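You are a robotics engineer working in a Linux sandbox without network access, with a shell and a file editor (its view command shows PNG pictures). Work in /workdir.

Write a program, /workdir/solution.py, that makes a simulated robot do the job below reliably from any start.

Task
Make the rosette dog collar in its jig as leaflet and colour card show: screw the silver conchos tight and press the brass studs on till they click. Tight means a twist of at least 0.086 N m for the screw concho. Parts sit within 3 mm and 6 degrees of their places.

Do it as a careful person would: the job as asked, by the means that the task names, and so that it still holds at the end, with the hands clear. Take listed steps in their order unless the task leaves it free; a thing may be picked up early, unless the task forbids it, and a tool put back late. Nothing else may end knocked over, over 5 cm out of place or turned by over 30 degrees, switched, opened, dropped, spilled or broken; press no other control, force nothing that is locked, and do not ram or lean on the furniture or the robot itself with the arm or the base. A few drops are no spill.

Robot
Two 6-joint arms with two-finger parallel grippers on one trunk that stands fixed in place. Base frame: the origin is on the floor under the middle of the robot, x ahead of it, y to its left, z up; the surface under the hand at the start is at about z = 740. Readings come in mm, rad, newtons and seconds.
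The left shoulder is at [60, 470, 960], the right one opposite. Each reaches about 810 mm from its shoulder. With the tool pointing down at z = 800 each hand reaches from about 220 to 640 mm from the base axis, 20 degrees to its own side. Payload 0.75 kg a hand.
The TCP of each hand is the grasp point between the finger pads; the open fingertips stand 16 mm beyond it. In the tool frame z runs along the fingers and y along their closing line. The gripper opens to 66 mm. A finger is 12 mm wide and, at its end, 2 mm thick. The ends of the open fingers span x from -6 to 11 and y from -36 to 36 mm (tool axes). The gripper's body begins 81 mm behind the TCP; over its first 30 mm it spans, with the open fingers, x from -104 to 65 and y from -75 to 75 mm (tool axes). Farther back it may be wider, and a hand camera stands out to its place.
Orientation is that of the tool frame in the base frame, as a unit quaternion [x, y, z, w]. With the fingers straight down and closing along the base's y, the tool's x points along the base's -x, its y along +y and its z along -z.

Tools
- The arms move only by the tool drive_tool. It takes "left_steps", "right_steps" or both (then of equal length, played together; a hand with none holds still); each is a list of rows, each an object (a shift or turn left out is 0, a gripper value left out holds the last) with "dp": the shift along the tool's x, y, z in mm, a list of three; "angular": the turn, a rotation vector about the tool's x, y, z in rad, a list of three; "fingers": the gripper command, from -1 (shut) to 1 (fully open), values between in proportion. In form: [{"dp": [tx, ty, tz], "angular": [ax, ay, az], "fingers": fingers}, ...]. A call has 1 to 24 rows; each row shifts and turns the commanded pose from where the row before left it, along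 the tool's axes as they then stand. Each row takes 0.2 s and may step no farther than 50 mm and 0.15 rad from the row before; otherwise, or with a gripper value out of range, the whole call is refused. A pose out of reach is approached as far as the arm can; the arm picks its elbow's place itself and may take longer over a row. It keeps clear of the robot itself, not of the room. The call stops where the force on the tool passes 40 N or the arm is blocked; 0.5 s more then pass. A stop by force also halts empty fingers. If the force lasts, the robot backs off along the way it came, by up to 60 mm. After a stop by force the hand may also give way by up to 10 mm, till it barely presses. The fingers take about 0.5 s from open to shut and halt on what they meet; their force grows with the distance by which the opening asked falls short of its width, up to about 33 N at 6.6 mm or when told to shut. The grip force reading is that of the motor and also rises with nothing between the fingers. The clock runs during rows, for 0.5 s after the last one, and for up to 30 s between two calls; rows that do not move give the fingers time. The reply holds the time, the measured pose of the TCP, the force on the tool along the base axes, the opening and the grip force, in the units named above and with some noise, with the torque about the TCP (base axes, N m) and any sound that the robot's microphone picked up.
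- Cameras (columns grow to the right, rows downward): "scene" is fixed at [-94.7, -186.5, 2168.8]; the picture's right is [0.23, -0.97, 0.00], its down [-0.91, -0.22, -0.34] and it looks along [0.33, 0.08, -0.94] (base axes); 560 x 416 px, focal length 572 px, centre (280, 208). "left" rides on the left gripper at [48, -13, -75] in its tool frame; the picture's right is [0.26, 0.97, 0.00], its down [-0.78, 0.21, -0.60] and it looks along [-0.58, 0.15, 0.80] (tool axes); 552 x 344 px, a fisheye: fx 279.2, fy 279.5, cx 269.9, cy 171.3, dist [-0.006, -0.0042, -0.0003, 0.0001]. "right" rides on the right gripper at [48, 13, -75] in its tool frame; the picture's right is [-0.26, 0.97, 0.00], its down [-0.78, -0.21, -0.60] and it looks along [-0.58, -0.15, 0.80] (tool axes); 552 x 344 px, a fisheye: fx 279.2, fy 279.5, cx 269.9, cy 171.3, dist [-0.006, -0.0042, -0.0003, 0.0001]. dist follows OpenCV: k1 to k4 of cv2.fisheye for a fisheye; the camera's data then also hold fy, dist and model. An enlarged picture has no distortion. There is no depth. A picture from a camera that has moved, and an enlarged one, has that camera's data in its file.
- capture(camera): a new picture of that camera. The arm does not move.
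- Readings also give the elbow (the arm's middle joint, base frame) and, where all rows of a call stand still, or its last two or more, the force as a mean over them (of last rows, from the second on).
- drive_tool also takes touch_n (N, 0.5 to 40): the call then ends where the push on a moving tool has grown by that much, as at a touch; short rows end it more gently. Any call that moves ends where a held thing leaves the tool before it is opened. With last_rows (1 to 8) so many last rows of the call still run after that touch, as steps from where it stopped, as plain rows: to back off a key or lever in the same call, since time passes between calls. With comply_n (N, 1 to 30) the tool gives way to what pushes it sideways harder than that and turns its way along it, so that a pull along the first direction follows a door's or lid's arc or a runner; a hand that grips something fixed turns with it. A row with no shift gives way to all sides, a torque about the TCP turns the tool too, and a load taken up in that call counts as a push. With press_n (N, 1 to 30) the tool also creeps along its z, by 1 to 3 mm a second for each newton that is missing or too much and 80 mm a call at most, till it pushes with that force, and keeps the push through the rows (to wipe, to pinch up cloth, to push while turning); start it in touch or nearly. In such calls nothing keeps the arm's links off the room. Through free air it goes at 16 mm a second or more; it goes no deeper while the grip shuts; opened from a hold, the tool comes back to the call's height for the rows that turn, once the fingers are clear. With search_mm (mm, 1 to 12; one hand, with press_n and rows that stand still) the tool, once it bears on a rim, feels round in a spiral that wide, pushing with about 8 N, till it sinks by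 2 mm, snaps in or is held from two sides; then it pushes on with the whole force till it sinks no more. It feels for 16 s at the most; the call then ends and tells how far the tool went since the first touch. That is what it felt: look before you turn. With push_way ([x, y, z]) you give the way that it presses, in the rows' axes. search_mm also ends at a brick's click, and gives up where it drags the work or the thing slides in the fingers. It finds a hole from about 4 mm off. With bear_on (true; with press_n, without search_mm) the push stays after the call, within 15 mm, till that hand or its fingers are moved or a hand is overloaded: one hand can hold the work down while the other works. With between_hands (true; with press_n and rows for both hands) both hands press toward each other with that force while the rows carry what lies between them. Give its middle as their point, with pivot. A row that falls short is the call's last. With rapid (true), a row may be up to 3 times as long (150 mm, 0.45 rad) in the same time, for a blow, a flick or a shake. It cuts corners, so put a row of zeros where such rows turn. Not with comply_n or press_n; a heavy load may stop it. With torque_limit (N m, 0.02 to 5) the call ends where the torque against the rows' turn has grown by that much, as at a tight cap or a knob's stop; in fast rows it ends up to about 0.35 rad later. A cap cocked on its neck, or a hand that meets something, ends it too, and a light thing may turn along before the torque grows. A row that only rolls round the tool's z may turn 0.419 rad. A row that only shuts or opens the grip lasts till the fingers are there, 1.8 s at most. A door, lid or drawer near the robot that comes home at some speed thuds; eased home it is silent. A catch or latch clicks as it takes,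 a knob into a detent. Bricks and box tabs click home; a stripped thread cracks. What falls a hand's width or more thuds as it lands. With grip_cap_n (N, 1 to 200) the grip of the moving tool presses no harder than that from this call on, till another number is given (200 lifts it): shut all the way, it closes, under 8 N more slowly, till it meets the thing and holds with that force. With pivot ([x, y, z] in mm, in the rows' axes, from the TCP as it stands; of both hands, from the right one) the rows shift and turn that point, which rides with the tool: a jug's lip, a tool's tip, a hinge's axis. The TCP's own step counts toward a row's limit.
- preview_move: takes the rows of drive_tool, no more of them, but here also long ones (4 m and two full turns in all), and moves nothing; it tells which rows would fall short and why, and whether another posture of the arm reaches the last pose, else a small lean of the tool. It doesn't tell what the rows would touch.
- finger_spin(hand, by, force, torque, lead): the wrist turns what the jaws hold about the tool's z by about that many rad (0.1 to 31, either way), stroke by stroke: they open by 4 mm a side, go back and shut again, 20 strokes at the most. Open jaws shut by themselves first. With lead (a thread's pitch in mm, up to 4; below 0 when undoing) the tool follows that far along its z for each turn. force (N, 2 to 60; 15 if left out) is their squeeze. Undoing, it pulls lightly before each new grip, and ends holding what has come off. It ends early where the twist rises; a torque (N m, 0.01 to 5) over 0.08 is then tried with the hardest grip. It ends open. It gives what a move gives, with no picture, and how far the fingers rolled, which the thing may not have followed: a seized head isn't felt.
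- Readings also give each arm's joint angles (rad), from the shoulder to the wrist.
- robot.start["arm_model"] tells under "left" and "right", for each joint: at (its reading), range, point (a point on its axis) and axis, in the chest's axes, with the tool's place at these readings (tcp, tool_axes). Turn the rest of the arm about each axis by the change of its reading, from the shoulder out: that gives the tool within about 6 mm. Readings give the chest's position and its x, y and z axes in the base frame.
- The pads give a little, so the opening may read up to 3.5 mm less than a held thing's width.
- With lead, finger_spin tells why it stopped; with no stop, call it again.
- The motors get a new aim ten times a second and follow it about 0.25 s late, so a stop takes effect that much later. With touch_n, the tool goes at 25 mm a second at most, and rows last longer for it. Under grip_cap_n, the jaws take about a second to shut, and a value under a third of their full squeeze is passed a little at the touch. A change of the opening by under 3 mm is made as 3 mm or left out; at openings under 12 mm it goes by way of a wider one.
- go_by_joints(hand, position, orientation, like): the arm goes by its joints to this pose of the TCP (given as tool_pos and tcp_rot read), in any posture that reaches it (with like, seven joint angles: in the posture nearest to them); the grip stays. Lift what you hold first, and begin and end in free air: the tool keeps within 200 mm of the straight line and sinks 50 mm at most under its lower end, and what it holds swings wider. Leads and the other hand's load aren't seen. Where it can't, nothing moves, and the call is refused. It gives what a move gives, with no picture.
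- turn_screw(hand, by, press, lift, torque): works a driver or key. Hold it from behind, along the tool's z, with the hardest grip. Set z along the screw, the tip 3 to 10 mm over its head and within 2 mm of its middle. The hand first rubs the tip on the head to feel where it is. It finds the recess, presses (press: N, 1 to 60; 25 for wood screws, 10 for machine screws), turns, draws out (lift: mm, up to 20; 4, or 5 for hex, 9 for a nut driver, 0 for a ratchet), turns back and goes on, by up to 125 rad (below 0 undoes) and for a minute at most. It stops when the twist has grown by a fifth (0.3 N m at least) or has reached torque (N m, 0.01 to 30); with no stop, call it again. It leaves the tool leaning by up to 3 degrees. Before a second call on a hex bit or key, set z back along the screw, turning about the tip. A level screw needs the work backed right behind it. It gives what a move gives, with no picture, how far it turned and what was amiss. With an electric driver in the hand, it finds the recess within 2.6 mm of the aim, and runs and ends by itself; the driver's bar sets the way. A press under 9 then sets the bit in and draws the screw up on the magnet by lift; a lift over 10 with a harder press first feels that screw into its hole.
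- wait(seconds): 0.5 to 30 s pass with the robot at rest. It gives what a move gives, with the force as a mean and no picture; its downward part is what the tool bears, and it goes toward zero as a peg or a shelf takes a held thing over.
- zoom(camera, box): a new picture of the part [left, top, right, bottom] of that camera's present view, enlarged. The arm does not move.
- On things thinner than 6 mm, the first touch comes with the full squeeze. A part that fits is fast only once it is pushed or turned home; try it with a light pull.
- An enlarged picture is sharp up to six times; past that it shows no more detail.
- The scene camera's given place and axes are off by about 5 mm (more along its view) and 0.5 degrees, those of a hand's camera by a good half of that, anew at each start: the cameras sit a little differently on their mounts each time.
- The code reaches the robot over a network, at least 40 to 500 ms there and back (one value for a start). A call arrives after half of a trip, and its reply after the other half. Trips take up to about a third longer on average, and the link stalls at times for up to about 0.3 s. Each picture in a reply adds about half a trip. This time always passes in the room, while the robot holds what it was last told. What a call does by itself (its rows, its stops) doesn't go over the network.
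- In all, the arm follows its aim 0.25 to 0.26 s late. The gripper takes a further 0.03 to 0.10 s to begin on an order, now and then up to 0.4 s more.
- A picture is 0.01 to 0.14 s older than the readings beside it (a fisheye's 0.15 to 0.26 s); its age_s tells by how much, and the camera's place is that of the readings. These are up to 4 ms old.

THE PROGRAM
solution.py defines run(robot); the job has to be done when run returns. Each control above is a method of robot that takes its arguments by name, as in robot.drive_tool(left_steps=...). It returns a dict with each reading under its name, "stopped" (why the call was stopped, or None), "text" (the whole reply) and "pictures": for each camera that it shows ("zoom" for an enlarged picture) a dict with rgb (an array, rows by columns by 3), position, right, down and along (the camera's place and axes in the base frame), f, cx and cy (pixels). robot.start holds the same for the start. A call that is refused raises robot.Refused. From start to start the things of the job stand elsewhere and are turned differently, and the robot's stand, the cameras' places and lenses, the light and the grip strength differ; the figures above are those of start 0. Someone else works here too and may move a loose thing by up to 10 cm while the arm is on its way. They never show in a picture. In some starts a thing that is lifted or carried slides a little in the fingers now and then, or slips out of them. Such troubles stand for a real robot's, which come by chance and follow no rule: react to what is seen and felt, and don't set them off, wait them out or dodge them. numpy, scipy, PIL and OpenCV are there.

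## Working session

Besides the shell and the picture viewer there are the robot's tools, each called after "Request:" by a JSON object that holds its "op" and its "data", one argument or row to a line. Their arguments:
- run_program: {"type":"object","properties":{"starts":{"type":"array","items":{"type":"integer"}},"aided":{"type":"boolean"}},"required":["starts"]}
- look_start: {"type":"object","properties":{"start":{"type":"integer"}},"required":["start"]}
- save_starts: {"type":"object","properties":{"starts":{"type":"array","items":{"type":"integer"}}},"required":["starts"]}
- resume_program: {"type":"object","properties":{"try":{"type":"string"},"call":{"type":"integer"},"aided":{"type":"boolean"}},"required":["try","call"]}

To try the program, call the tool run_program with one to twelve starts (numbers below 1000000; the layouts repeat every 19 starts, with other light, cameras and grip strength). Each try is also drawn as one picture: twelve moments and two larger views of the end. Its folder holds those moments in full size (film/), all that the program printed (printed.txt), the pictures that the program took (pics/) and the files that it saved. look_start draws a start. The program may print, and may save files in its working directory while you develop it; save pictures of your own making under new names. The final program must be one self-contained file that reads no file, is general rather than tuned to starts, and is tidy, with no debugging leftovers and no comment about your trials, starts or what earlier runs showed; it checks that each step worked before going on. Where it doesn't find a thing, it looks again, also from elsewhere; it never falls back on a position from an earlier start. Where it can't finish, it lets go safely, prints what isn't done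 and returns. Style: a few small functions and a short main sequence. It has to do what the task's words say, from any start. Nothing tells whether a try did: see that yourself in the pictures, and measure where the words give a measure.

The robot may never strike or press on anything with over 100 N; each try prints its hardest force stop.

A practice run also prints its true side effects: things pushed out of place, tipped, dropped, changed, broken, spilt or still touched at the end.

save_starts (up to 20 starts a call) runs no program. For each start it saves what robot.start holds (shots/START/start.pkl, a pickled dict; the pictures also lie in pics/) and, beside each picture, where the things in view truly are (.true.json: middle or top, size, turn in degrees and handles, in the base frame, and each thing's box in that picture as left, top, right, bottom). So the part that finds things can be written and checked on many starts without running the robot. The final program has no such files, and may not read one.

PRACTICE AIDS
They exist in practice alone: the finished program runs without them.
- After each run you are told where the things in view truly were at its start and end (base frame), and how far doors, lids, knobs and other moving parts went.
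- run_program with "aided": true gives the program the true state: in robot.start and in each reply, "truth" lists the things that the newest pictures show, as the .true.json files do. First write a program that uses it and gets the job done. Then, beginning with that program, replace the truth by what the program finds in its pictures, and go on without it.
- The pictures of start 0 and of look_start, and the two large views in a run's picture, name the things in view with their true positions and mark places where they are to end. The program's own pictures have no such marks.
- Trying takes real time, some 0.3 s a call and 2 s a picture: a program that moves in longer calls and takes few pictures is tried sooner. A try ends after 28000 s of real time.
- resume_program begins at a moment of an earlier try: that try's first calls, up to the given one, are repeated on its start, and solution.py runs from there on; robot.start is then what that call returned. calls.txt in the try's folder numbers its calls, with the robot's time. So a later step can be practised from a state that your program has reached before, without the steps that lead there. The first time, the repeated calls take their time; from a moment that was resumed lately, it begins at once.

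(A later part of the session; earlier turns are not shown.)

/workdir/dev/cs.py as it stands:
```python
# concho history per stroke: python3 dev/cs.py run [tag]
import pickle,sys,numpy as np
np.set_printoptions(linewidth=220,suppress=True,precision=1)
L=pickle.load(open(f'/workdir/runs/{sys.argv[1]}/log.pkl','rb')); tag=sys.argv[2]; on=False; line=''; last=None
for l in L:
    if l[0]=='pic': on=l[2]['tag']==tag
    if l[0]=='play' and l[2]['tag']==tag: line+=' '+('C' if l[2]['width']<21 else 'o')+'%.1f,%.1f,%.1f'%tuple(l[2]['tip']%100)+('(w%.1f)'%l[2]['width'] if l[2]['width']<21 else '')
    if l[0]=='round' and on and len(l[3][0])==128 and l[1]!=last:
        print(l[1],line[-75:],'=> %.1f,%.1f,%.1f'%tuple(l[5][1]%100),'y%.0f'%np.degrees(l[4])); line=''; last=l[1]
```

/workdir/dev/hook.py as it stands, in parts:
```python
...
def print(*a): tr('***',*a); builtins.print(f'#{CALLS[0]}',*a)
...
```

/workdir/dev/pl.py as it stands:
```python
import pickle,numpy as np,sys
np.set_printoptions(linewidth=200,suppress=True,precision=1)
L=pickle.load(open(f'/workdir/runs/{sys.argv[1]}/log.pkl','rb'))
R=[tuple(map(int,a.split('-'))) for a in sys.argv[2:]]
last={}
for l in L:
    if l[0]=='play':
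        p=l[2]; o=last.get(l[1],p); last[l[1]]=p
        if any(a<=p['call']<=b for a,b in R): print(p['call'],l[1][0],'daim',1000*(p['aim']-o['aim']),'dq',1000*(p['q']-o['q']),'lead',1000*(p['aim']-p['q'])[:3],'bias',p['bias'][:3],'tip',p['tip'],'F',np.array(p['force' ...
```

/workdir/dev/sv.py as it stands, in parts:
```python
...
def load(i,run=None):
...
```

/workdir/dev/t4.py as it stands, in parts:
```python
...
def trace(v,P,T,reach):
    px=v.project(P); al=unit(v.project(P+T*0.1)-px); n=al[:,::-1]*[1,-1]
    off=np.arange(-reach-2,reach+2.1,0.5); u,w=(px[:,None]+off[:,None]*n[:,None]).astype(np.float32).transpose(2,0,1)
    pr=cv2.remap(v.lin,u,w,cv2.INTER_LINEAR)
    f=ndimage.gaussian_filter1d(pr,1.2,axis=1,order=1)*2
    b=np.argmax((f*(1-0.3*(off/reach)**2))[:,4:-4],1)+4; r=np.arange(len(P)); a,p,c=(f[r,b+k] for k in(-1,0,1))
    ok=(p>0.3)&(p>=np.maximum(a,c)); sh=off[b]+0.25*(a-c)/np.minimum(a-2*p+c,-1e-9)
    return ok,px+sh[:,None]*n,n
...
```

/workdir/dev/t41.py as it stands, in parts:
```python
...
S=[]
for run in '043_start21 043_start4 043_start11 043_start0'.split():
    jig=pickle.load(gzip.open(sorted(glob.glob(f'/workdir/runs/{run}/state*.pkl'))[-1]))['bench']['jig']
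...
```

View /tmp/m.png

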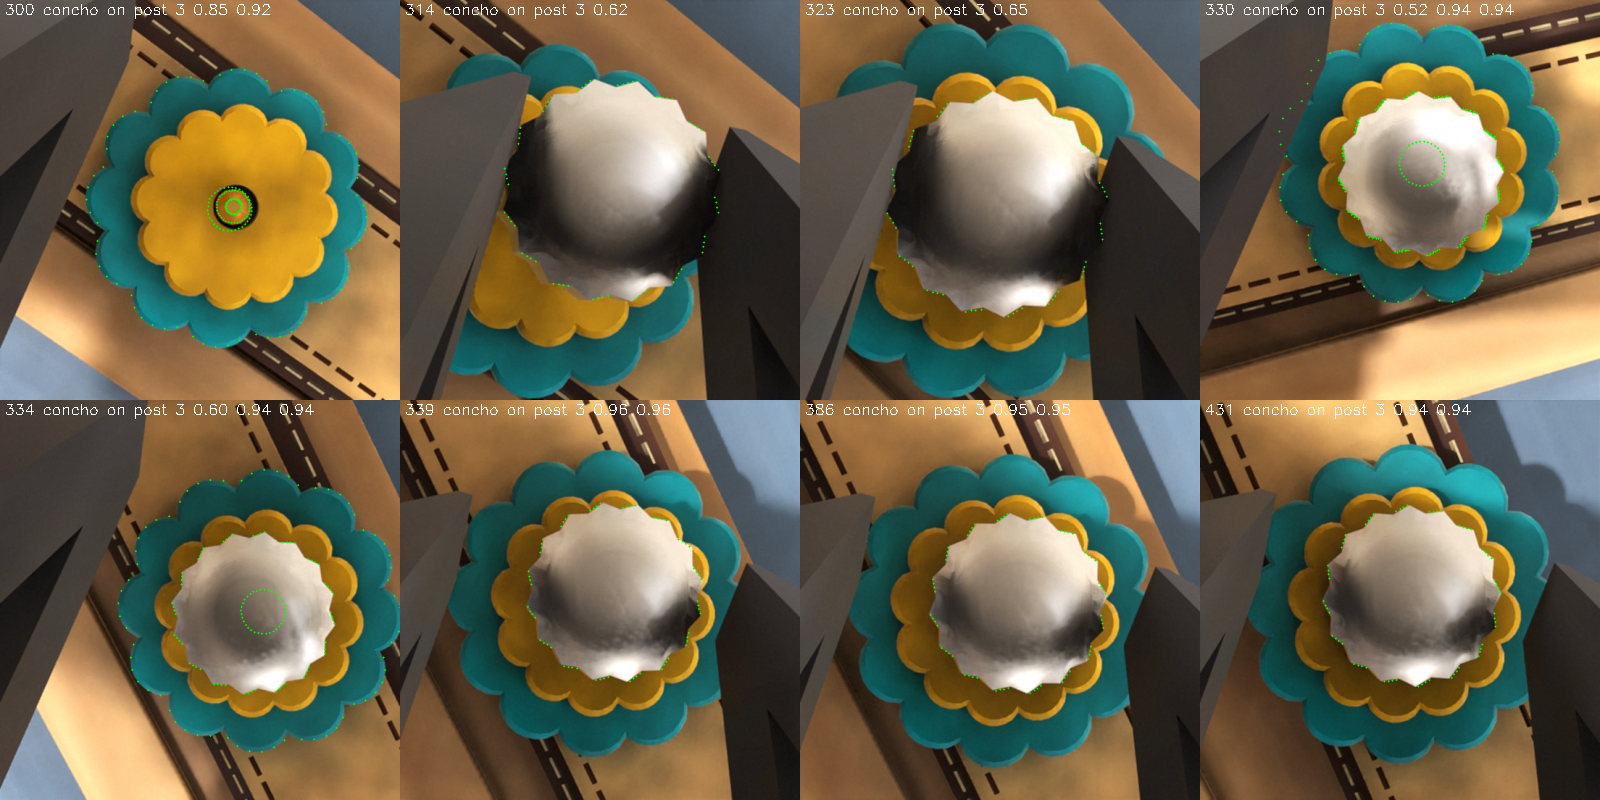

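```bash
cd /workdir; for t in 3 5 7; do python3 dev/cs.py 044_start31 "concho on post $t" | awk 'NR>3 && (NR<10 || NR%7==0)' | cut -c1-130; done; grep -v "head pan" runs/044_start31/trace.txt | grep -E "level|\*\*\*|caught|TIGHT|RUB" | cut -c1-140
```

```text
377 w18.0) C87.2,48.5,96.7(w18.0) C86.4,49.6,88.2(w18.0) C87.5,50.4,78.2(w18.0) => 86.6,49.7,77.3 y11
386 w18.0) C89.5,49.5,71.9(w18.0) C89.5,49.5,71.8(w18.0) C89.0,48.7,71.3(w18.0) => 88.9,48.4,70.7 y15
392 w18.0) C89.2,48.6,71.7(w18.0) C89.3,48.5,71.8(w18.0) C88.9,48.6,71.3(w18.0) => 88.2,48.4,71.1 y15
399 71.4(w18.0) o90.0,48.0,71.7 o90.2,46.9,98.2 o72.4,37.8,96.8 o72.6,38.4,92.8 => 90.8,48.0,70.1 y13
403  o71.8,38.2,95.9 o89.7,32.9,97.9 o89.2,32.7,93.2 => 88.2,49.0,70.6 y13
409 91.9 o89.9,47.8,76.5 o87.7,49.6,75.7 C92.3,47.0,76.4(w18.0) o88.8,49.0,76.3 => 88.1,49.7,71.2 y2
424  C92.3,47.7,76.8(w17.7) o88.6,49.5,75.0 => 88.1,49.7,70.5 y7
445  C92.5,47.7,75.5(w17.7) o87.5,49.2,73.1 => 87.8,49.6,69.6 y13
466  C92.2,47.4,74.0(w18.0) o88.6,49.4,73.4 => 88.0,49.8,69.0 y21
487  C92.6,47.3,73.8(w18.0) o87.3,49.8,71.7 => 87.9,49.6,68.3 y4
509  C92.0,47.1,72.7(w17.7) o88.7,49.5,72.4 => 88.1,49.9,67.6 y9
530  C92.9,49.0,71.0(w17.7) o87.5,48.9,71.3 => 88.1,48.7,67.3 y2
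570  o83.1,37.9,96.2 o82.3,37.7,92.2 o81.9,37.5,98.4 o98.8,7.1,4.6 => 97.9,7.2,39.9 y11
573  o97.6,8.4,95.9 o98.1,8.8,56.9 => 97.9,5.9,35.9 y11
581 w18.0) C88.9,63.2,96.1(w18.0) C89.5,63.7,87.7(w18.0) C90.0,63.1,77.1(w18.0) => 89.7,62.6,76.1 y17
591 w18.0) C90.7,63.5,70.6(w18.0) C90.8,63.4,70.6(w18.0) C90.5,63.4,69.4(w18.0) => 89.7,63.4,69.1 y21
598 71.7(w18.0) o93.9,61.7,72.3 o93.8,60.5,95.8 o79.7,38.8,96.8 o78.9,39.2,89.2 => 90.8,62.9,69.2 y6
602  o78.8,39.5,94.4 o97.6,39.5,96.5 o98.2,39.2,96.9 => 89.8,63.6,69.7 y6
625  C90.6,62.4,74.6(w18.0) o89.0,63.6,74.8 => 88.4,64.7,69.3 y19
648  C90.4,62.9,74.4(w18.0) o88.2,63.7,73.4 => 88.3,64.3,68.6 y9
669  C90.2,63.1,73.4(w17.7) o88.3,65.0,72.5 => 88.4,64.5,68.3 y4
690  C90.3,63.2,73.6(w17.7) o88.6,65.0,72.6 => 88.2,64.6,68.1 y17
711  C90.2,63.1,72.6(w17.7) o88.0,65.2,70.8 => 88.1,64.8,67.4 y9
732  C90.6,63.3,72.5(w18.0) o89.2,64.3,70.4 => 88.2,64.7,66.9 y2
753  C90.5,63.0,71.8(w18.0) o87.3,64.6,69.8 => 88.4,64.8,66.6 y19
774  C90.3,62.5,71.1(w18.0) o88.2,64.7,70.5 => 88.1,64.2,66.3 y11
795  C90.8,63.1,70.0(w17.7) o88.4,64.8,68.8 => 88.2,64.6,65.6 y4
818  o89.4,65.1,67.7 o88.7,64.0,68.0 C91.2,63.6,67.4(w17.7) o89.4,63.3,69.4 => 88.8,63.8,65.5 y7
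848 w18.0) C85.6,77.9,96.9(w18.0) C87.0,79.3,89.2(w18.0) C86.0,80.4,82.0(w18.0) => 87.0,79.5,81.1 y7
856 w18.0) C85.1,80.1,70.9(w18.0) C85.1,80.2,70.9(w18.0) C84.9,79.9,71.3(w18.0) => 86.3,79.3,71.1 y11
863 71.3(w18.0) o85.2,80.3,71.6 o84.8,80.0,96.3 o87.2,85.8,97.4 o87.0,86.8,94.5 => 86.0,79.1,70.8 y19
866  o77.3,6.3,97.1 o76.5,7.2,93.2 => 86.9,79.9,71.7 y19
872 92.0 o85.8,79.7,74.5 o87.0,78.8,75.6 C86.6,79.2,76.0(w18.0) o87.9,79.4,75.4 => 87.7,78.3,72.7 y21
875  C86.4,79.5,75.5(w18.0) o88.2,78.4,76.1 => 87.5,78.3,72.6 y11
891  o85.4,78.6,76.4 C83.5,78.7,76.5(w17.7) o84.9,79.1,77.2 => 84.3,78.5,72.8 y2
915  C80.0,79.0,77.0(w17.7) o81.9,78.3,76.7 => 80.5,78.6,72.5 y21
936  C77.3,78.6,76.8(w17.7) o79.6,78.1,76.8 => 77.9,78.5,72.2 y17
962  o70.0,73.0,75.7 o71.0,71.6,75.3 C70.7,70.8,74.8(w17.7) o70.8,72.0,77.2 => 71.7,70.6,72.7 y17
987  C70.1,59.8,76.1(w17.7) o69.9,60.6,76.6 => 71.1,59.2,72.2 y15
1013  o72.0,51.8,75.5 o71.2,50.8,75.8 C70.8,50.1,75.7(w17.7) o72.7,48.8,75.9 => 72.3,49.2,71.8 y13
1035  C75.1,42.6,75.7(w18.0) o76.3,42.4,75.4 => 75.4,40.5,71.3 y9
1062  C73.7,30.8,75.0(w17.7) o75.2,29.7,74.5 => 75.0,29.1,71.0 y7
1088 74.5 o75.0,20.7,76.0 o73.4,19.6,74.5 C74.2,20.2,74.0(w18.0) o75.6,19.2,75.0 => 76.2,18.5,70.5 y4
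1114  o81.6,15.8,74.1 o82.2,16.9,74.1 C80.7,17.3,73.8(w17.7) o82.5,17.0,73.9 => 85.1,18.6,70.5 y6
#88 RUB 1.2 [-0.32  0.3  -6.06]
#105 level 2 left h 6 l 35 [ 5.07  0.   -1.5 ]
#136 level 4 left h -18 l 35 [ 5.55 -0.02 -2.7 ]
#171 level 6 left h -36 l 42 [ 5.92 -0.68 -4.13]
#194 RUB 1.2 [ 1.27 -0.34  0.72]
#198 RUB 2.2 [ 0.87 -1.34 -0.65]
#215 *** large purple rosette: the part does not find its post
#226 level 6 right h 54 l 35 [-1.28 -0.02 -2.4 ]
#263 level 2 left h 3 l 35 [ 5.26 -2.67 -1.43]
#295 level 4 left h -12 l 42 [ 5.81 -3.35 -2.82]
#329 level 6 left h -36 l 42 [ 6.85 -4.11 -4.19]
#362 level 2 left h -63 l 35 [ 1.95 -0.49 -2.95]
#386 caught False
#387 RUB 1.2 [ 1.   -0.9   0.77]
#392 caught True
#399 level 2 left h -93 l 35 [ 4.08 -2.49 -3.21]
#403 level 2 left h -36 l 35 [ 1.8  -1.63 -2.7 ]
#531 TIGHT False
#536 TIGHT True
#567 level 4 left h -69 l 42 [ 3.33 -1.59 -4.24]
#591 caught True
#598 level 4 left h -75 l 42 [ 4.21 -2.61 -4.51]
#602 level 4 left h -42 l 42 [ 3.38 -1.91 -3.7 ]
#824 TIGHT True
#833 level 6 right h 51 l 42 [-0.08 -2.68 -2.13]
#856 caught True
#863 level 6 right h 45 l 42 [ 1.23 -1.06 -2.5 ]
#866 level 6 right h 78 l 42 [ 2.1  -0.31 -1.94]
#1119 *** concho on post 7: the concho part does not show on post 7
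#1125 *** concho on post 7: the leather does not show at post 7
#1131 *** concho on post 7: the leather does not show at post 7
#1136 *** concho on post 7: the leather does not show at post 7
#1141 *** concho on post 7: the leather does not show at post 7
#1147 *** concho on post 7: the leather does not show at post 7
#1149 *** Not done: concho on post 7, stud on post 1, stud on post 2, stud on post 4, stud on post 6, stud on post 8, stud on post 9
#1149 *** t 3089 cpu 274
```

```bash
cd /workdir; python3 dev/cs.py 044_start32 "concho on post 3" | tail -22 | cut -c1-130; python3 dev/pl.py 044_start32 417-421 | cut -c1-230; python3 dev/cs.py 044_start33 "concho on post 7" | tail -14 | cut -c1-130;  python3 dev/cs.py 044_start38 "concho on post 7" | tail -12 | cut -c1-130
```

```text
387  C86.5,54.3,74.5(w17.9) o87.9,52.6,74.4 => 88.1,52.8,70.0 y11
390  C86.8,54.3,74.3(w17.8) o87.8,52.8,74.0 => 88.0,52.9,69.6 y0
393  C86.7,54.5,73.5(w17.8) o87.7,52.8,73.3 => 88.1,52.7,69.6 y13
396  C87.2,54.5,73.0(w17.9) o87.8,52.9,73.6 => 88.2,52.8,69.5 y2
399  C87.1,54.5,73.0(w18.0) o88.8,52.3,73.9 => 88.1,52.8,69.4 y15
402  C86.7,54.4,73.4(w17.8) o87.8,53.1,73.1 => 88.1,52.8,69.0 y4
405  C87.1,54.4,72.8(w17.9) o88.3,52.4,73.6 => 88.2,52.7,69.1 y17
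408  C86.5,54.3,73.4(w17.9) o88.0,52.3,74.0 => 88.1,52.9,69.2 y6
411  C86.9,54.6,73.4(w17.8) o88.4,51.9,73.4 => 88.4,52.7,68.8 y19
414  C86.5,54.2,73.0(w17.8) o87.6,53.6,73.1 => 88.6,52.7,68.9 y7
417  C87.9,54.2,72.6(w17.9) o88.9,51.7,72.9 => 88.4,52.7,68.8 y21
420  C87.3,54.3,72.5(w17.8) o89.1,52.6,73.4 => 88.8,52.8,68.5 y2
427 ,79.2(w0.0) o85.0,49.5,79.4 o83.6,47.6,98.8 o94.6,41.7,99.1 o95.6,42.9,93.6 => 88.1,53.7,68.4 y19
430  o2.9,59.4,97.0 o2.7,59.9,92.9 => 89.0,52.5,68.4 y19
439 ,80.8(w0.0) o95.1,54.5,80.8 o94.6,52.7,96.0 o95.4,42.3,96.0 o95.6,43.0,93.1 => 87.9,53.4,68.6 y17
442  o2.4,59.5,96.5 o3.4,59.8,93.2 => 88.9,52.4,68.4 y17
451 ,81.6(w0.0) o93.4,55.2,81.6 o94.4,55.7,98.2 o96.8,43.4,97.5 o96.1,42.1,93.4 => 88.0,53.6,68.5 y17
454  o2.6,58.8,97.1 o2.9,60.3,91.4 => 89.0,52.6,68.6 y17
464 ,81.0(w0.0) o93.4,54.8,80.9 o93.6,54.8,96.9 o95.3,44.2,97.1 o95.7,41.5,93.3 => 88.0,53.4,68.4 y15
467  o2.5,59.0,97.6 o3.1,59.3,91.9 => 88.9,52.5,68.3 y15
478 ,80.4(w0.0) o93.3,56.0,80.3 o94.4,54.4,98.0 o95.5,42.6,96.6 o96.4,43.8,92.6 => 87.7,53.4,68.2 y15
482  o95.1,44.1,94.6 o3.3,60.3,96.7 o2.2,60.9,92.0 => 88.6,52.2,68.6 y15
418 l daim [  106.1  -465.7   889.2   412.8 -1141.7   739.6] dq [  107.7  -424.4   874.7   415.5 -1126.6   715.2] lead [ -1.4 -32.7   6.9] bias [-3.5  1.4 -8.9] tip [487.3 154.3 772.5] F [ 7. -9. -7.] w 17.8
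419 l daim [-106.4  465.4 -888.2 -412.6 1142.  -740.3] dq [-107.5  426.7 -878.8 -412.6 1134.  -713.6] lead [-0.4  6.  -2.5] bias [-3.5  1.4 -8.9] tip [489.1 152.6 773.4] F [-12.  14.   3.] w 29.8
421 l daim [  35.4 -391.1  768.6  361.4 -889.8  482.1] dq [  35.  -385.1  766.   357.6 -882.4  473.9] lead [0. 0. 0.] bias [-3.6  1.4 -8.9] tip [487.7 150.9 779.2] F [-2.  2.  1.] w 0.0
925  C37.4,32.2,72.6(w17.9) o39.1,31.1,71.9 => 39.0,31.0,68.3 y9
928  C37.9,32.6,72.0(w17.9) o39.9,31.4,71.6 => 39.1,30.8,68.3 y19
931  C37.8,32.7,71.0(w17.9) o38.8,30.6,73.4 => 39.1,30.7,68.3 y6
934  C37.5,32.2,73.2(w17.9) o39.5,30.1,72.3 => 39.2,31.1,68.3 y17
937  C37.0,31.9,72.1(w17.9) o39.3,31.1,72.7 => 39.4,30.9,67.4 y7
940  C38.0,32.7,72.6(w17.9) o38.7,31.1,71.1 => 39.4,30.9,67.8 y15
943  C37.9,32.7,71.3(w17.9) o39.8,32.0,71.9 => 39.3,30.9,67.9 y4
946  C38.2,32.4,71.4(w17.9) o39.1,31.3,71.5 => 39.1,30.2,67.7 y11
949  C38.0,32.0,70.9(w17.9) o39.9,30.3,72.4 => 39.2,30.2,67.7 y17
952  C36.4,30.9,71.5(w17.9) o39.6,29.3,71.8 => 39.4,30.9,67.7 y11
959 ,78.4(w0.0) o43.5,27.8,80.0 o45.8,28.3,95.9 o43.0,50.0,97.1 o43.9,52.2,98.2 => 37.9,32.4,67.8 y11
962  o28.0,44.3,97.8 o23.4,44.2,91.8 => 39.2,31.4,68.2 y11
969 72.7 o39.8,29.6,71.0 o37.8,31.7,72.4 C36.7,31.4,72.0(w17.9) o39.3,32.2,72.4 => 39.1,31.1,67.7 y11
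972  C35.7,30.5,71.8(w17.7) o38.9,30.7,72.2 => 39.4,30.3,67.1 y11
957  C28.2,83.5,71.8(w17.9) o30.3,81.4,71.6 => 30.5,82.0,68.1 y6
960  C27.7,83.9,70.8(w17.9) o30.8,82.5,72.0 => 30.7,81.8,68.0 y17
963  C28.4,83.4,70.8(w17.9) o31.1,81.9,72.4 => 31.0,82.0,68.0 y4
966  C28.2,83.3,71.4(w17.9) o31.2,82.0,71.3 => 30.6,81.6,67.8 y15
969  C28.3,83.2,70.5(w17.9) o30.9,81.1,72.4 => 30.6,81.6,67.7 y4
976 ,76.4(w0.0) o24.8,88.9,76.6 o24.1,89.5,96.1 o49.1,87.2,97.5 o49.3,87.4,91.5 => 30.0,84.4,67.4 y4
980  o50.4,88.4,99.7 o39.9,2.7,97.2 o40.1,3.2,93.7 => 31.5,82.7,67.2 y4
986 92.6 o33.0,82.5,71.9 o31.7,83.6,71.2 C29.4,83.8,70.4(w17.9) o32.0,83.2,71.1 => 31.2,82.7,67.7 y2
989  C27.5,84.4,69.3(w17.9) o31.0,84.0,71.5 => 30.9,82.4,67.8 y0
992  C27.4,85.1,70.4(w17.9) o31.4,82.6,70.5 => 30.8,82.8,67.4 y0
995  C27.3,84.7,69.5(w17.9) o30.5,82.9,72.3 => 30.9,82.0,67.8 y21
998  C25.4,86.0,71.3(w17.7) o30.9,82.7,71.1 => 31.4,81.6,67.9 y21
```

```bash
cd /workdir; grep -v "head pan" runs/044_start33/trace.txt | sed -n '/===== stud on post 1/,$p' | cut -c1-130 | head -60; grep -v "head pan" runs/044_start34/trace.txt | sed -n '/===== stud on post 1/,$p' | grep -v fish | cut -c1-130 | head -70
```

```text
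#975 ===== stud on post 1 t 2285 cpu 247
#981 sight stud fish [349.03 111.56 739.85] d [ 0.21  0.29 -0.15] yaw 0.0 c 0.93
#984 level 0 left h -96 l 35 [0.25 0.   0.  ]
#984 post [539.1  170.74 764.4 ] d [ 0.6 -0.9  0. ] c 0.91
#987 sight stud fish [348.8  111.85 739.85] d [-0.23  0.29 -0.15] yaw 0.0 c 0.93
#990 sight stud zoom [348.94 112.75 739.28] d [ 0.14  0.9  -0.57] yaw 0.0 c 0.98
#991 settle left 1 calls [-0.14 -0.7   0.47] 0.2 deg q2 1.56
#992 lower by 3.5 in 1 [-0.92 -0.4   0.28]
#998 sight stud zoom [540.09 170.57 773.81] d [-0.23  0.23  0.17] yaw 41.8 c 0.52
#1002 settle left 4 calls [0.08 0.15 1.44] 0.2 deg q2 1.25
#1008 lower by 9.9 in 6 [ 0.72 -1.35  3.18]
#1008 thread end [ 0.72 -1.35 -2.82]
#1009 bear 6 [540.28 169.02 763.64] [4.0, 1.1, 12.7]
#1010 bear 10 [539.92 169.18 761.65] [-5.3, 2.0, 14.5]
#1011 bear 14 [539.95 169.24 761.28] [2.6, -0.4, 18.8]
#1012 bear 18 [539.98 169.06 760.79] [-3.3, 1.1, 26.4]
#1021 level 0 left h 24 l 35 [ 0.2 -0.  -0.3]
#1021 sight stud zoom [539.24 168.2  762.35] d [ 0.79 -3.44  0.75] yaw 0.0 c 0.92
#1021 sight stud zoom [539.24 168.2  762.35] d [0. 0. 0.] yaw 0.0 c 0.92
#1021 post [536.45 172.64 764.4 ] d [-2.  1.  0.] c 0.38
#1021 *** stud on post 1: the stud part does not show on post 1
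#1027 level 0 left h 24 l 35 [0.3 0.  0. ]
#1027 sight stud zoom [539.32 168.21 762.63] d [ 0.77 -3.43  0.73] yaw 0.0 c 0.92
#1027 sight stud zoom [539.32 168.21 762.67] d [-0.    0.    0.04] yaw 0.0 c 0.92
#1027 post [536.75 172.84 764.4 ] d [-1.8  1.2  0. ] c 0.37
#1027 *** stud on post 1: the stud part does not show on post 1
#1030 level 0 left h 24 l 35 [0.1 0.  0. ]
#1030 sight stud zoom [539.14 167.98 762.68] d [ 0.79 -3.66  0.78] yaw 0.0 c 0.92
#1030 sight stud zoom [539.14 167.98 762.68] d [0. 0. 0.] yaw 0.0 c 0.92
#1030 post [536.35 172.34 764.4 ] d [-2.   0.7  0. ] c 0.37
#1030 *** stud on post 1: the stud part does not show on post 1
#1033 level 0 left h 24 l 35 [0.35 0.   0.  ]
#1033 sight stud zoom [539.38 168.32 762.8 ] d [ 0.78 -3.32  0.9 ] yaw 0.0 c 0.92
#1033 sight stud zoom [539.38 168.32 762.76] d [ 0.   -0.   -0.04] yaw 0.0 c 0.92
#1038 settle left 4 calls [0.46 1.34 0.46] 0.2 deg q2 1.34
#1043 lower by 6.5 in 5 [1.56 1.12 0.85]
#1044 bear 6 [543.03 171.68 771.35] [6.0, -2.7, 8.5]
#1045 bear 10 [543.84 172.86 769.87] [9.1, -3.9, 12.1]
#1046 *** stud on post 1: the stud on post 1 does not click
#1052 level 0 left h 24 l 35 [-0.75  0.    0.  ]
#1052 sight stud zoom [537.6  168.07 762.73] d [ 0.1  -3.57  0.83] yaw 0.0 c 0.92
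#1052 sight stud zoom [537.6  168.07 762.73] d [0. 0. 0.] yaw 0.0 c 0.92
#1052 post [535.2  172.74 764.4 ] d [-2.3  1.1  0. ] c 0.38
#1052 *** stud on post 1: the stud part does not show on post 1
#1058 level 0 left h 24 l 35 [-0.65  0.    0.3 ]
#1058 sight stud zoom [537.74 167.77 762.86] d [ 0.14 -3.87  0.66] yaw 0.0 c 0.92
#1058 sight stud zoom [537.74 167.77 762.86] d [0. 0. 0.] yaw 0.0 c 0.92
#1058 post [535.1  172.34 764.4 ] d [-2.5  0.7  0. ] c 0.37
#1058 *** stud on post 1: the stud part does not show on post 1
#1060 ===== clearing the hands t 2427 cpu 258
#1062 *** Not done: stud on post 1, stud on post 2, stud on post 4, stud on post 6, stud on post 8, stud on post 9
#1062 *** t 2437 cpu 258
#879 ===== stud on post 1 t 2142 cpu 219
#888 level 0 left h -93 l 35 [-0.65  0.   -1.2 ]
#888 post [489.58 171.93 763.2 ] d [ 0.4 -1.4  0. ] c 0.85
#893 sight stud zoom [275.63 -59.71 738.23] d [-1.06  0.13 -1.64] yaw 0.0 c 0.98
#897 settle left 4 calls [ 0.92  1.05 -0.24] 0.2 deg q2 1.35
#898 lower by 2.8 in 1 [ 1.07  0.08 -0.73]
#904 sight stud zoom [489.81 170.87 770.89] d [-0.14 -0.89 -0.1 ] yaw 27.1 c 0.56
#906 settle left 2 calls [-0.76  0.11  0.77] 0.1 deg q2 1.56
#912 lower by 9.3 in 6 [ 0.9  -0.98  3.31]
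#912 thread end [ 0.9  -0.98 -2.69]
#913 bear 6 [490.82 171.77 761.49] [4.2, -0.1, 11.4]
#914 bear 10 [490.82 171.89 760.85] [-2.3, 0.5, 14.2]
#915 bear 14 [490.51 172.2  759.91] [-1.1, 0.2, 17.7]
#916 bear 18 [490.63 172.17 759.54] [9.6, -2.8, 22.5]
#923 level 0 left h -102 l 35 [-0.35 -0.01 -1.2 ]
#923 sight stud zoom [489.64 171.9  761.61] d [ 0.15 -1.43  0.91] yaw 0.0 c 0.93
#923 sight stud zoom [489.64 171.9  761.61] d [0. 0. 0.] yaw 0.0 c 0.93
#925 settle left 1 calls [-0.26 -0.14 -0.99] 0.2 deg q2 1.46
#930 lower by 5.0 in 5 [ 1.24 -0.9   1.47]
#931 !!  ['heard: snap']
#931 bear 6 [490.5  169.6  771.06] [10.3, -2.3, 12.2]
#932 ===== stud on post 2 t 2232 cpu 224
#940 level 1 left h 27 l 35 [-0.55  0.    0.  ]
#940 post [489.68 142.03 764.4 ] d [ 0.4 -4.3  0. ] c 0.82
#945 sight stud zoom [569.89 288.08 740.3 ] d [ 0.37 -0.75  0.16] yaw 0.0 c 0.98
#946 settle left 1 calls [ 0.39 -0.24 -0.7 ] 0.2 deg q2 1.44
#947 lower by 2.3 in 1 [0.4  0.03 0.33]
#953 sight stud zoom [490.7  142.28 773.57] d [ 0.23 -0.21  0.31] yaw -11.8 c 0.54
#956 settle left 3 calls [ 0.95  0.31 -0.28] 0.2 deg q2 1.40
#961 lower by 8.2 in 5 [ 1.37 -0.3   3.49]
#961 thread end [ 1.37 -0.3  -2.51]
#962 bear 6 [490.97 142.19 764.11] [2.7, -3.0, 10.3]
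#963 bear 10 [490.28 142.29 761.9 ] [-3.4, 8.2, 13.8]
#964 bear 14 [490.12 142.46 760.74] [1.0, -1.5, 18.5]
#965 !!  ['heard: snap']
#965 bear 18 [490.28 142.44 760.28] [6.4, -8.8, 23.0]
#968 ===== stud on post 4 t 2290 cpu 228
#975 level 3 left h -93 l 35 [ 0.9  0.  -0.6]
#975 post [491.03  62.33 763.8 ] d [ 0.3 -1.5  0. ] c 0.79
#980 sight stud zoom [276.33 300.48 739.02] d [-0.24  0.26 -0.83] yaw 0.0 c 0.98
#983 settle left 3 calls [-0.53  0.43  0.16] 0.1 deg q2 2.01
#984 lower by 3.2 in 1 [-0.16  0.4  -0.89]
#990 sight stud zoom [490.72  62.88 772.09] d [-0.2   0.74  0.17] yaw 80.8 c 0.57
#991 settle left 1 calls [-0.43  0.07  0.72] 0.2 deg q2 1.26
#996 lower by 9.2 in 5 [ 0.21 -1.24  3.02]
#996 thread end [ 0.21 -1.24 -2.98]
#997 bear 6 [491.13  61.67 762.19] [-10.3, 8.0, 11.4]
#998 bear 10 [491.07  61.59 762.13] [4.9, -2.7, 14.8]
#999 bear 14 [490.72  62.32 760.43] [3.9, -2.6, 16.7]
#1000 bear 18 [490.58  62.43 760.21] [7.8, -4.6, 22.3]
#1009 level 3 left h 6 l 35 [-0.15 -0.    0.6 ]
#1009 sight stud zoom [489.96  59.9  763.37] d [ 0.28 -3.93  0.87] yaw 0.0 c 0.92
#1009 sight stud zoom [489.96  59.9  763.37] d [0. 0. 0.] yaw 0.0 c 0.92
#1009 post [487.39  64.53 764.4 ] d [-2.3  0.7  0. ] c 0.39
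#1009 *** stud on post 4: the stud part does not show on post 4
#1014 level 3 left h 6 l 35 [0. 0. 0.]
#1014 sight stud zoom [490.1   59.84 762.75] d [ 0.27 -3.99  0.85] yaw 0.0 c 0.92
#1014 sight stud zoom [490.1   59.84 762.82] d [0.   0.   0.07] yaw 0.0 c 0.92
#1014 post [487.33  64.33 764.4 ] d [-2.5  0.5  0. ] c 0.38
#1014 *** stud on post 4: the stud part does not show on post 4
#1017 level 3 left h 6 l 35 [ 0.15 -0.    0.3 ]
#1017 sight stud zoom [490.28  59.02 763.99] d [ 0.3  -4.81  1.79] yaw 0.0 c 0.92
#1017 sight stud zoom [490.28  58.99 762.98] d [ 0.   -0.03 -1.01] yaw 0.0 c 0.93
#1017 post [487.58  63.53 764.4 ] d [-2.4 -0.3  0. ] c 0.39
#1017 *** stud on post 4: the stud part does not show on post 4
#1020 level 3 left h 6 l 35 [-0.1  0.   0. ]
#1020 sight stud zoom [490.02  60.14 762.53] d [ 0.28 -3.69  0.63] yaw 0.0 c 0.92
#1020 sight stud zoom [490.02  60.14 762.53] d [0. 0. 0.] yaw 0.0 c 0.92
#1020 post [487.33  64.53 764.4 ] d [-2.4  0.7  0. ] c 0.40
#1020 *** stud on post 4: the stud part does not show on post 4
```

```bash
cd /workdir; grep -v "head pan" runs/044_start38/trace.txt | sed -n '/===== stud on post 1/,$p' | grep -E "=====|thread end|bear|snap|RUB|\*\*\*" | cut -c1-100; for s in 33 34 38; do python3 - <<E
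import pickle,numpy as np
L=pickle.load(open('/workdir/runs/044_start$s/log.pkl','rb'))
print($s,{(l[1],l[2]['width']) for l in L if l[0]=='play' and 'stud' in l[2]['tag'] and 10<l[2]['width']<15})
E
grep -o "gripper_force: [0-9.]*" runs/044_start$s/calls.txt | sort | uniq -c | sort -n | tail -2; done; head -c 600 runs/044_start38/calls.txt; cat dev/t32.py
```

```text
#1001 ===== stud on post 1 t 2309 cpu 255
#1032 thread end [ 0.74 -0.8  -2.15]
#1033 bear 6 [534.25 118.84 763.63] [0.0, -0.5, 10.4]
#1034 !!  ['heard: snap']
#1034 bear 10 [534.05 119.29 762.82] [8.5, -3.5, 11.9]
#1037 ===== stud on post 2 t 2376 cpu 260
#1063 thread end [ 1.24 -0.38 -2.29]
#1064 bear 6 [533.89  91.95 764.79] [5.9, -3.2, 10.2]
#1065 bear 10 [533.46  92.1  764.51] [10.5, -5.8, 13.2]
#1066 !!  ['heard: snap']
#1066 bear 14 [533.64  92.48 763.52] [14.1, -9.3, 13.7]
#1069 ===== stud on post 4 t 2424 cpu 264
#1097 thread end [ 1.17 -0.52 -2.01]
#1098 bear 6 [534.35   8.82 764.55] [-3.0, 3.2, 11.2]
#1099 bear 10 [534.23   9.13 764.24] [2.4, -2.0, 13.7]
#1100 !!  ['heard: snap']
#1100 bear 14 [533.94   9.43 763.48] [8.3, -6.6, 14.4]
#1103 ===== stud on post 6 t 2476 cpu 270
#1133 thread end [ 1.15 -0.31 -2.25]
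#1134 bear 6 [530.84 -75.39 760.7 ] [1.4, 1.2, 9.1]
#1135 bear 10 [530.74 -75.33 760.15] [7.2, 4.5, 12.1]
#1136 !!  ['heard: snap']
#1136 bear 14 [530.31 -75.7  758.81] [9.8, 6.4, 14.4]
#1139 ===== stud on post 8 t 2547 cpu 275
#1170 thread end [ 1.11  0.66 -3.21]
#1171 bear 6 [ 529.36 -154.78  762.31] [4.7, 6.9, 12.8]
#1172 bear 10 [ 529.13 -154.9   762.21] [-3.2, -2.0, 14.7]
#1173 !!  ['heard: snap']
#1173 bear 14 [ 528.52 -154.86  761.05] [9.1, 9.9, 16.8]
#1176 ===== stud on post 9 t 2613 cpu 279
#1208 thread end [ 1.13 -0.13 -3.26]
#1209 bear 6 [ 531.41 -184.87  758.82] [5.1, 1.2, 10.2]
#1210 bear 10 [ 531.26 -184.83  758.62] [3.0, 0.3, 14.7]
#1211 !!  ['heard: snap']
#1211 bear 14 [ 531.37 -185.3   757.64] [7.5, 2.4, 17.8]
#1214 ===== clearing the hands t 2678 cpu 282
#1217 *** The collar is done.
#1217 *** t 2688 cpu 282
33 {('left', 13.1)}
34 {('left', 13.2)}
38 {('left', 12.9), ('right', 13.1), ('right', 12.9), ('right', 12.7), ('left', 13.1)}
1 5.7 s drive_tool
2 6.9 s drive_tool
3 12.4 s drive_tool
4 16.8 s drive_tool
5 16.9 s capture
6 19.2 s drive_tool
7 19.3 s capture
8 22.0 s drive_tool
9 22.2 s capture
10 25.4 s drive_tool
11 25.6 s capture
12 31.3 s drive_tool
13 36.7 s drive_tool
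14 40.7 s drive_tool
15 40.8 s capture
16 46.4 s drive_tool
17 51.9 s drive_tool
18 56.5 s drive_tool
19 56.6 s capture
20 60.0 s drive_tool
21 60.1 s capture
22 65.0 s drive_tool
23 65.1 s capture
24 70.1 s drive_tool
25 70.2 s capture
26 74.6 s drive_tool
27 74.8 s capture
28 79.3 s drive_tool
29 84.7 s drive_tool
30 90.2 s drive_tool
31 91.6 s dimport re,sys,numpy as np
np.set_printoptions(precision=1,suppress=True)
vec=lambda s:np.array(s.replace(',',' ').split(),float)
for run in sys.argv[1:]:
    out='';
    for l in open(f'/workdir/runs/{run}/trace.txt'):
        if m:=re.search(r'level (\d) (\w+) h (-?\d+) l (\d+)',l): lev=m.groups(); h=np.radians(float(m[3]))
        if m:=re.search(r'sight stud zoom \[(.*?)\]',l): c=vec(m[1]); new=True
        if 'snap' in l: out+=' SNAP'
        if m:=re.search(r'bear (\d+) \[(.*?)\] \[(.*?)\]',l):
            if new: out+=f'\n{run} {l.split()[0]} {lev} '; new=False
            d=vec(m[2])-c
            if int(m[1])<19: out+=' | %s: %4.1f %4.1f %4.1f'%(m[1],d[0]*np.cos(h)+d[1]*np.sin(h),-d[0]*np.sin(h)+d[1]*np.cos(h),d[2])
    print(out)
```

```bash
cd /workdir; python3 dev/t32.py 043_start4 043_start11 043_start21 | cut -c1-190 | sed 's/043_start//; s/[(),]//g' | tr -d "'"
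```

```text
4 #861 0 left 42 35  | 6:  0.2 -1.6 10.8 SNAP | 10: -0.0 -1.2  9.8
4 #909 1 left 39 35  | 6: -0.2 -1.7 10.2 | 10: -0.7 -1.4  9.9 SNAP | 14: -1.0 -1.1  9.0
4 #955 3 left 27 35  | 6:  1.2 -1.9 11.5 SNAP | 10:  1.1 -2.1 10.3
4 #1010 5 left 3 35  | 6:  0.7 -0.7 11.2 SNAP | 10:  0.6 -0.4 10.1
4 #1062 7 right -12 35  | 6:  0.3  0.5 11.2 | 10: -0.4  0.3 10.3 | 14: -0.3  0.1 10.1 | 18: -0.3  0.1  9.9 SNAP
4 #1117 8 right 111 35  | 6:  1.1 -0.5 11.5 SNAP | 10:  1.0  0.5 10.2

11 #1052 0 left 36 35  | 6:  0.9 -0.9 10.0 SNAP | 10:  1.2 -0.6  8.7
11 #1101 1 left -99 35  | 6: -0.0  0.5 10.3 SNAP | 10: -0.4  0.2  9.3
11 #1149 3 left 6 35  | 6:  0.8 -1.0 10.4 | 10: -0.3 -0.2  9.4 | 14: -2.0  0.4  8.7 | 18: -2.8  0.8  7.8
11 #1171 3 left 6 35  | 6: -1.7 -0.6  9.5 | 10: -3.4 -0.1  8.5 | 14: -8.7  0.4  4.5 | 18: -17.4  2.8 -7.0
11 #1193 3 left 6 35  | 6:  0.3 -0.5  9.7 | 10: -0.6 -0.1  9.0 | 14: -1.2  0.6  8.6 | 18: -1.3  0.9  8.5
11 #1217 3 left 6 35  | 6:  1.6  0.9  9.6 | 10:  1.7  1.5  9.5 SNAP | 14:  1.5  1.5  8.5
11 #1270 5 right 12 35  | 6: -0.4 -0.7  9.1 | 10: -1.4 -1.1  8.4 | 14: -3.3 -1.3  7.6 | 18: -4.1 -1.4  7.1
11 #1292 5 right 12 35  | 6:  0.0 -0.6  9.6 | 10: -1.1 -1.0  8.6 | 14: -2.6 -1.1  7.9 | 18: -4.5 -0.7  7.0 SNAP
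11 #1342 7 right -18 35  | 6:  0.9  0.7 10.8 | 10:  0.7  0.7 10.4 SNAP | 14:  0.2  0.7  9.3
11 #1391 8 right 90 35  | 6:  1.0 -1.1 10.8 SNAP | 10:  1.4 -1.7  9.3

21 #1398 0 left 15 35  | 6: -0.6  0.7  9.5 | 10: -0.8  0.8  9.2 | 14: -1.6  1.4  8.1 | 18: -3.4  1.6  7.5
21 #1419 0 left 15 35  | 6:  1.5  0.3 10.1 SNAP | 10:  0.7  0.6  9.0
21 #1468 1 left -66 35  | 6:  0.2 -0.5  9.8 | 10: -1.2 -0.6  8.9 | 14: -1.7 -0.7  8.6 | 18: -1.9 -0.7  8.4
21 #1493 1 left -66 35  | 6: -0.3 -0.5  9.5 | 10: -0.8 -0.7  9.1 | 14: -1.4 -0.5  8.6 | 18: -3.9 -0.4  7.7
21 #1517 1 left -66 35  | 6: -0.2 -0.4  9.2 | 10: -0.8 -0.6  8.9 | 14: -5.1 -1.0  6.7 | 18: -11.1 -0.6  2.3
21 #1538 1 left -66 35  | 6:  0.6 -0.4  9.8 | 10: -0.4 -0.5  8.9 | 14: -1.9 -0.6  8.4 SNAP | 18: -10.4 -0.0  1.6
21 #1594 3 left -18 35  | 6:  1.5  0.6  9.3 SNAP | 10:  0.6  0.6  8.6
21 #1652 5 right 51 42  | 6:  0.1 -0.8 10.1 SNAP | 10: -0.9 -0.9  9.3
21 #1701 7 right 57 35  | 6:  1.3 -1.4 10.7 | 10:  0.4 -1.5  9.9 | 14:  0.2 -1.3 10.0 | 18: -1.7 -1.0  9.7
21 #1724 7 right 57 35  | 6: -0.0 -0.1 10.7 | 10: -2.1 -0.5  9.6 | 14: -5.5 -1.0  7.3 | 18: -8.6 -1.0  5.2
21 #1748 7 right 57 35  | 6: -0.4 -0.9 10.3 | 10: -1.1 -1.1  9.7 | 14: -3.6 -1.0  8.6 | 18: -5.8 -1.5  7.3
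21 #1771 7 right 57 35  | 6:  0.7 -0.8 11.2 SNAP | 10: -1.0 -0.9 10.1
21 #1823 8 right 6 35  | 6:  0.5 -0.9 10.4 | 10:  0.1 -1.1 10.2 SNAP | 14: -1.1 -1.6  9.1
```

```bash
cd /workdir; for s in 32 33 38; do echo $s; python3 - <<E
import re
out=''
for l in open('/workdir/runs/044_start$s/trace.txt'):
    if '=====' in l:
        if 'concho' in l: break
        out+='\n'+l.split('=====')[1][:14]
    m=re.search(r'sight (\w+) (\w+) .*yaw (\S+) c (\S+)',l)
    if m: out+=' | %s%s %5.1f %s'%(m[1][:2],m[2][0],(float(m[3])+15)%30-15,m[4][1:])
print(out)
E
done
```

```text
32

 survey of the
 face strap t 
 large teal ro | tef  10.0 .91 | tef  10.0 .91 | tez   7.7 .97 | tez  -1.4 .86 | tez   0.0 .92 | tez  -2.3 .93
 large red ros | ref  10.0 .90 | ref  10.0 .90 | rez   7.7 .96 | rez  -1.5 .83 | rez   0.0 .92 | rez   0.0 .92
 large purple  | puf  10.0 .87 | puf  10.0 .87 | puz   7.7 .96 | puz  -1.1 .84 | puz   0.0 .89 | puz   0.0 .89
 small yellow  | yef  10.0 .83 | tez   0.0 .96 | yef  10.0 .86 | yez   7.7 .92 | yez   0.8 .75 | yez   0.0 .93 | yez   0.0 .93
 small white r | whf  10.0 .71 | rez   0.0 .94 | whf  10.0 .73 | whz   7.7 .90 | whz  -3.7 .78 | whz  -5.0 .92 | whz  -2.7 .98
 small orange  | orf  10.0 .82 | puz   0.0 .94 | orf   5.0 .84 | orz   7.3 .93 | orz   1.1 .77 | orz   0.0 .89 | orz   2.3 .92
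33

 survey of the
 face strap t 
 large teal ro | tef   0.0 .93 | tef   0.0 .93 | tez  -2.3 .97 | tez  -2.3 .86 | tez   0.0 .85 | tez  -2.3 .93
 large red ros | ref   0.0 .91 | ref   0.0 .91 | rez  -2.3 .95 | rez  -2.4 .84 | rez   0.0 .80 | rez  -2.3 .90
 large purple  | puf   0.0 .88 | puf   0.0 .88 | puz  -2.3 .97 | puz  -0.1 .84 | puz   0.0 .77 | puz  -2.3 .83
 small yellow  | yef  -5.0 .81 | tez   0.0 .80 | yef   0.0 .83 | yez  -2.3 .95 | yez  -2.4 .81 | yez   0.0 .96 | yez  -2.3 .97
 small white r | whf   0.0 .80 | rez   0.0 .83 | whf   0.0 .77 | whz  -2.3 .86 | whz  -2.7 .78 | whz   0.0 .86 | whz  -2.3 .98
 small orange  | orf   0.0 .82 | puz   0.0 .87 | orf   0.0 .81 | orz  -2.3 .95 | orz  -0.2 .76 | orz   0.0 .93 | orz   0.0 .93
38

 survey of the
 face strap t 
 large teal ro | tef -10.0 .92 | tef -10.0 .93 | tez -10.0 .97 | tez  -2.8 .87 | tez  -5.0 .88 | tez  -2.7 .91
 large red ros | ref -10.0 .87 | ref -10.0 .89 | rez -10.0 .95 | rez   1.4 .78 | rez   0.0 .80 | rez   2.3 .84
 large purple  | puf -10.0 .89 | puz -10.0 .95 | puf   0.0 .85 | puf   0.0 .85 | puz  -2.3 .95 | puz  -1.9 .84 | puz   0.0 .87 | puz  -2.3 .93
 small yellow  | yef -10.0 .81 | tez  -5.0 .93 | yef -10.0 .82 | yez -10.0 .96 | yez  -1.3 .76 | yez  -5.0 .91 | yez  -2.7 .93
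 small white r | whf -10.0 .82 | rez   0.0 .91 | whf -10.0 .82 | whz -10.0 .84 | whz  -3.2 .75 | whz  -5.0 .90 | whz  -2.7 .91
 small orange  | orf -10.0 .80 | orz -10.0 .95 | orf -15.0 .87 | puz   0.0 .84 | orf -15.0 .86 | orz -15.0 .96 | orz   2.5 .78 | orz   5.0 .91 | orz   5.0 .91
```

```bash
cd /workdir; ls shots/0 shots/0/pics start0/pics; python3 - <<'E'
import json,glob
for f in glob.glob('/workdir/shots/0/pics/*scene*.true.json')+glob.glob('/workdir/shots/0/*scene*.true.json'):
    T=json.load(open(f)); T=T if isinstance(T,list) else list(T.values())[0]
    for t in T[:30]: print(str(t)[:230])
E
```

```text
shots/0:
pics
start.pkl

shots/0/pics:
000_left.json
000_left.png
000_left.true.json
000_right.json
000_right.png
000_right.true.json
000_scene.json
000_scene.png
000_scene.true.json

start0/pics:
000_left.json
000_left.png
000_right.json
000_right.png
000_scene.json
000_scene.pngTraceback (most recent call last):
  File "<stdin>", line 4, in <module>
TypeError: 'float' object is not subscriptable
```

```bash
cd /workdir; python3 - <<'E'
import json
T=json.load(open('/workdir/shots/0/pics/000_scene.true.json')); print(T.keys())
for k,v in T.items():
    if isinstance(v,list):
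        for t in v[:40]:
            if isinstance(t,dict) and any(w in str(t) for w in('rosette','collar','place')): print(k,str(t)[:260])
E
```

```text
dict_keys(['time_s', 'things'])
things {'name': 'large leather rosette', 'centre': [447.0, 282.0, 760.0], 'size': [38.0, 38.0, 4.0], 'yaw': -101.0, 'tilt': 0, 'foot_top_z': [758.0, 762.0], 'box': [150, 166, 163, 175]}
things {'name': 'large leather rosette', 'centre': [436.0, 225.0, 760.0], 'size': [38.0, 38.0, 4.0], 'yaw': -101.0, 'tilt': 0, 'foot_top_z': [758.0, 762.0], 'box': [168, 169, 178, 183]}
things {'name': 'large leather rosette', 'centre': [458.0, 339.0, 760.0], 'size': [38.0, 38.0, 4.0], 'yaw': -101.0, 'tilt': 0, 'foot_top_z': [758.0, 762.0]}
things {'name': 'small leather rosette', 'centre': [377.0, 236.0, 760.0], 'size': [27.0, 27.0, 4.0], 'yaw': -101.0, 'tilt': 0, 'foot_top_z': [758.0, 762.0], 'box': [159, 190, 170, 200]}
things {'name': 'small leather rosette', 'centre': [399.0, 350.0, 760.0], 'size': [27.0, 27.0, 4.0], 'yaw': -101.0, 'tilt': 0, 'foot_top_z': [758.0, 762.0], 'box': [121, 174, 131, 183]}
things {'name': 'small leather rosette', 'centre': [388.0, 293.0, 760.0], 'size': [27.0, 27.0, 4.0], 'yaw': -101.0, 'tilt': 0, 'foot_top_z': [758.0, 762.0], 'box': [140, 182, 150, 192]}
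```

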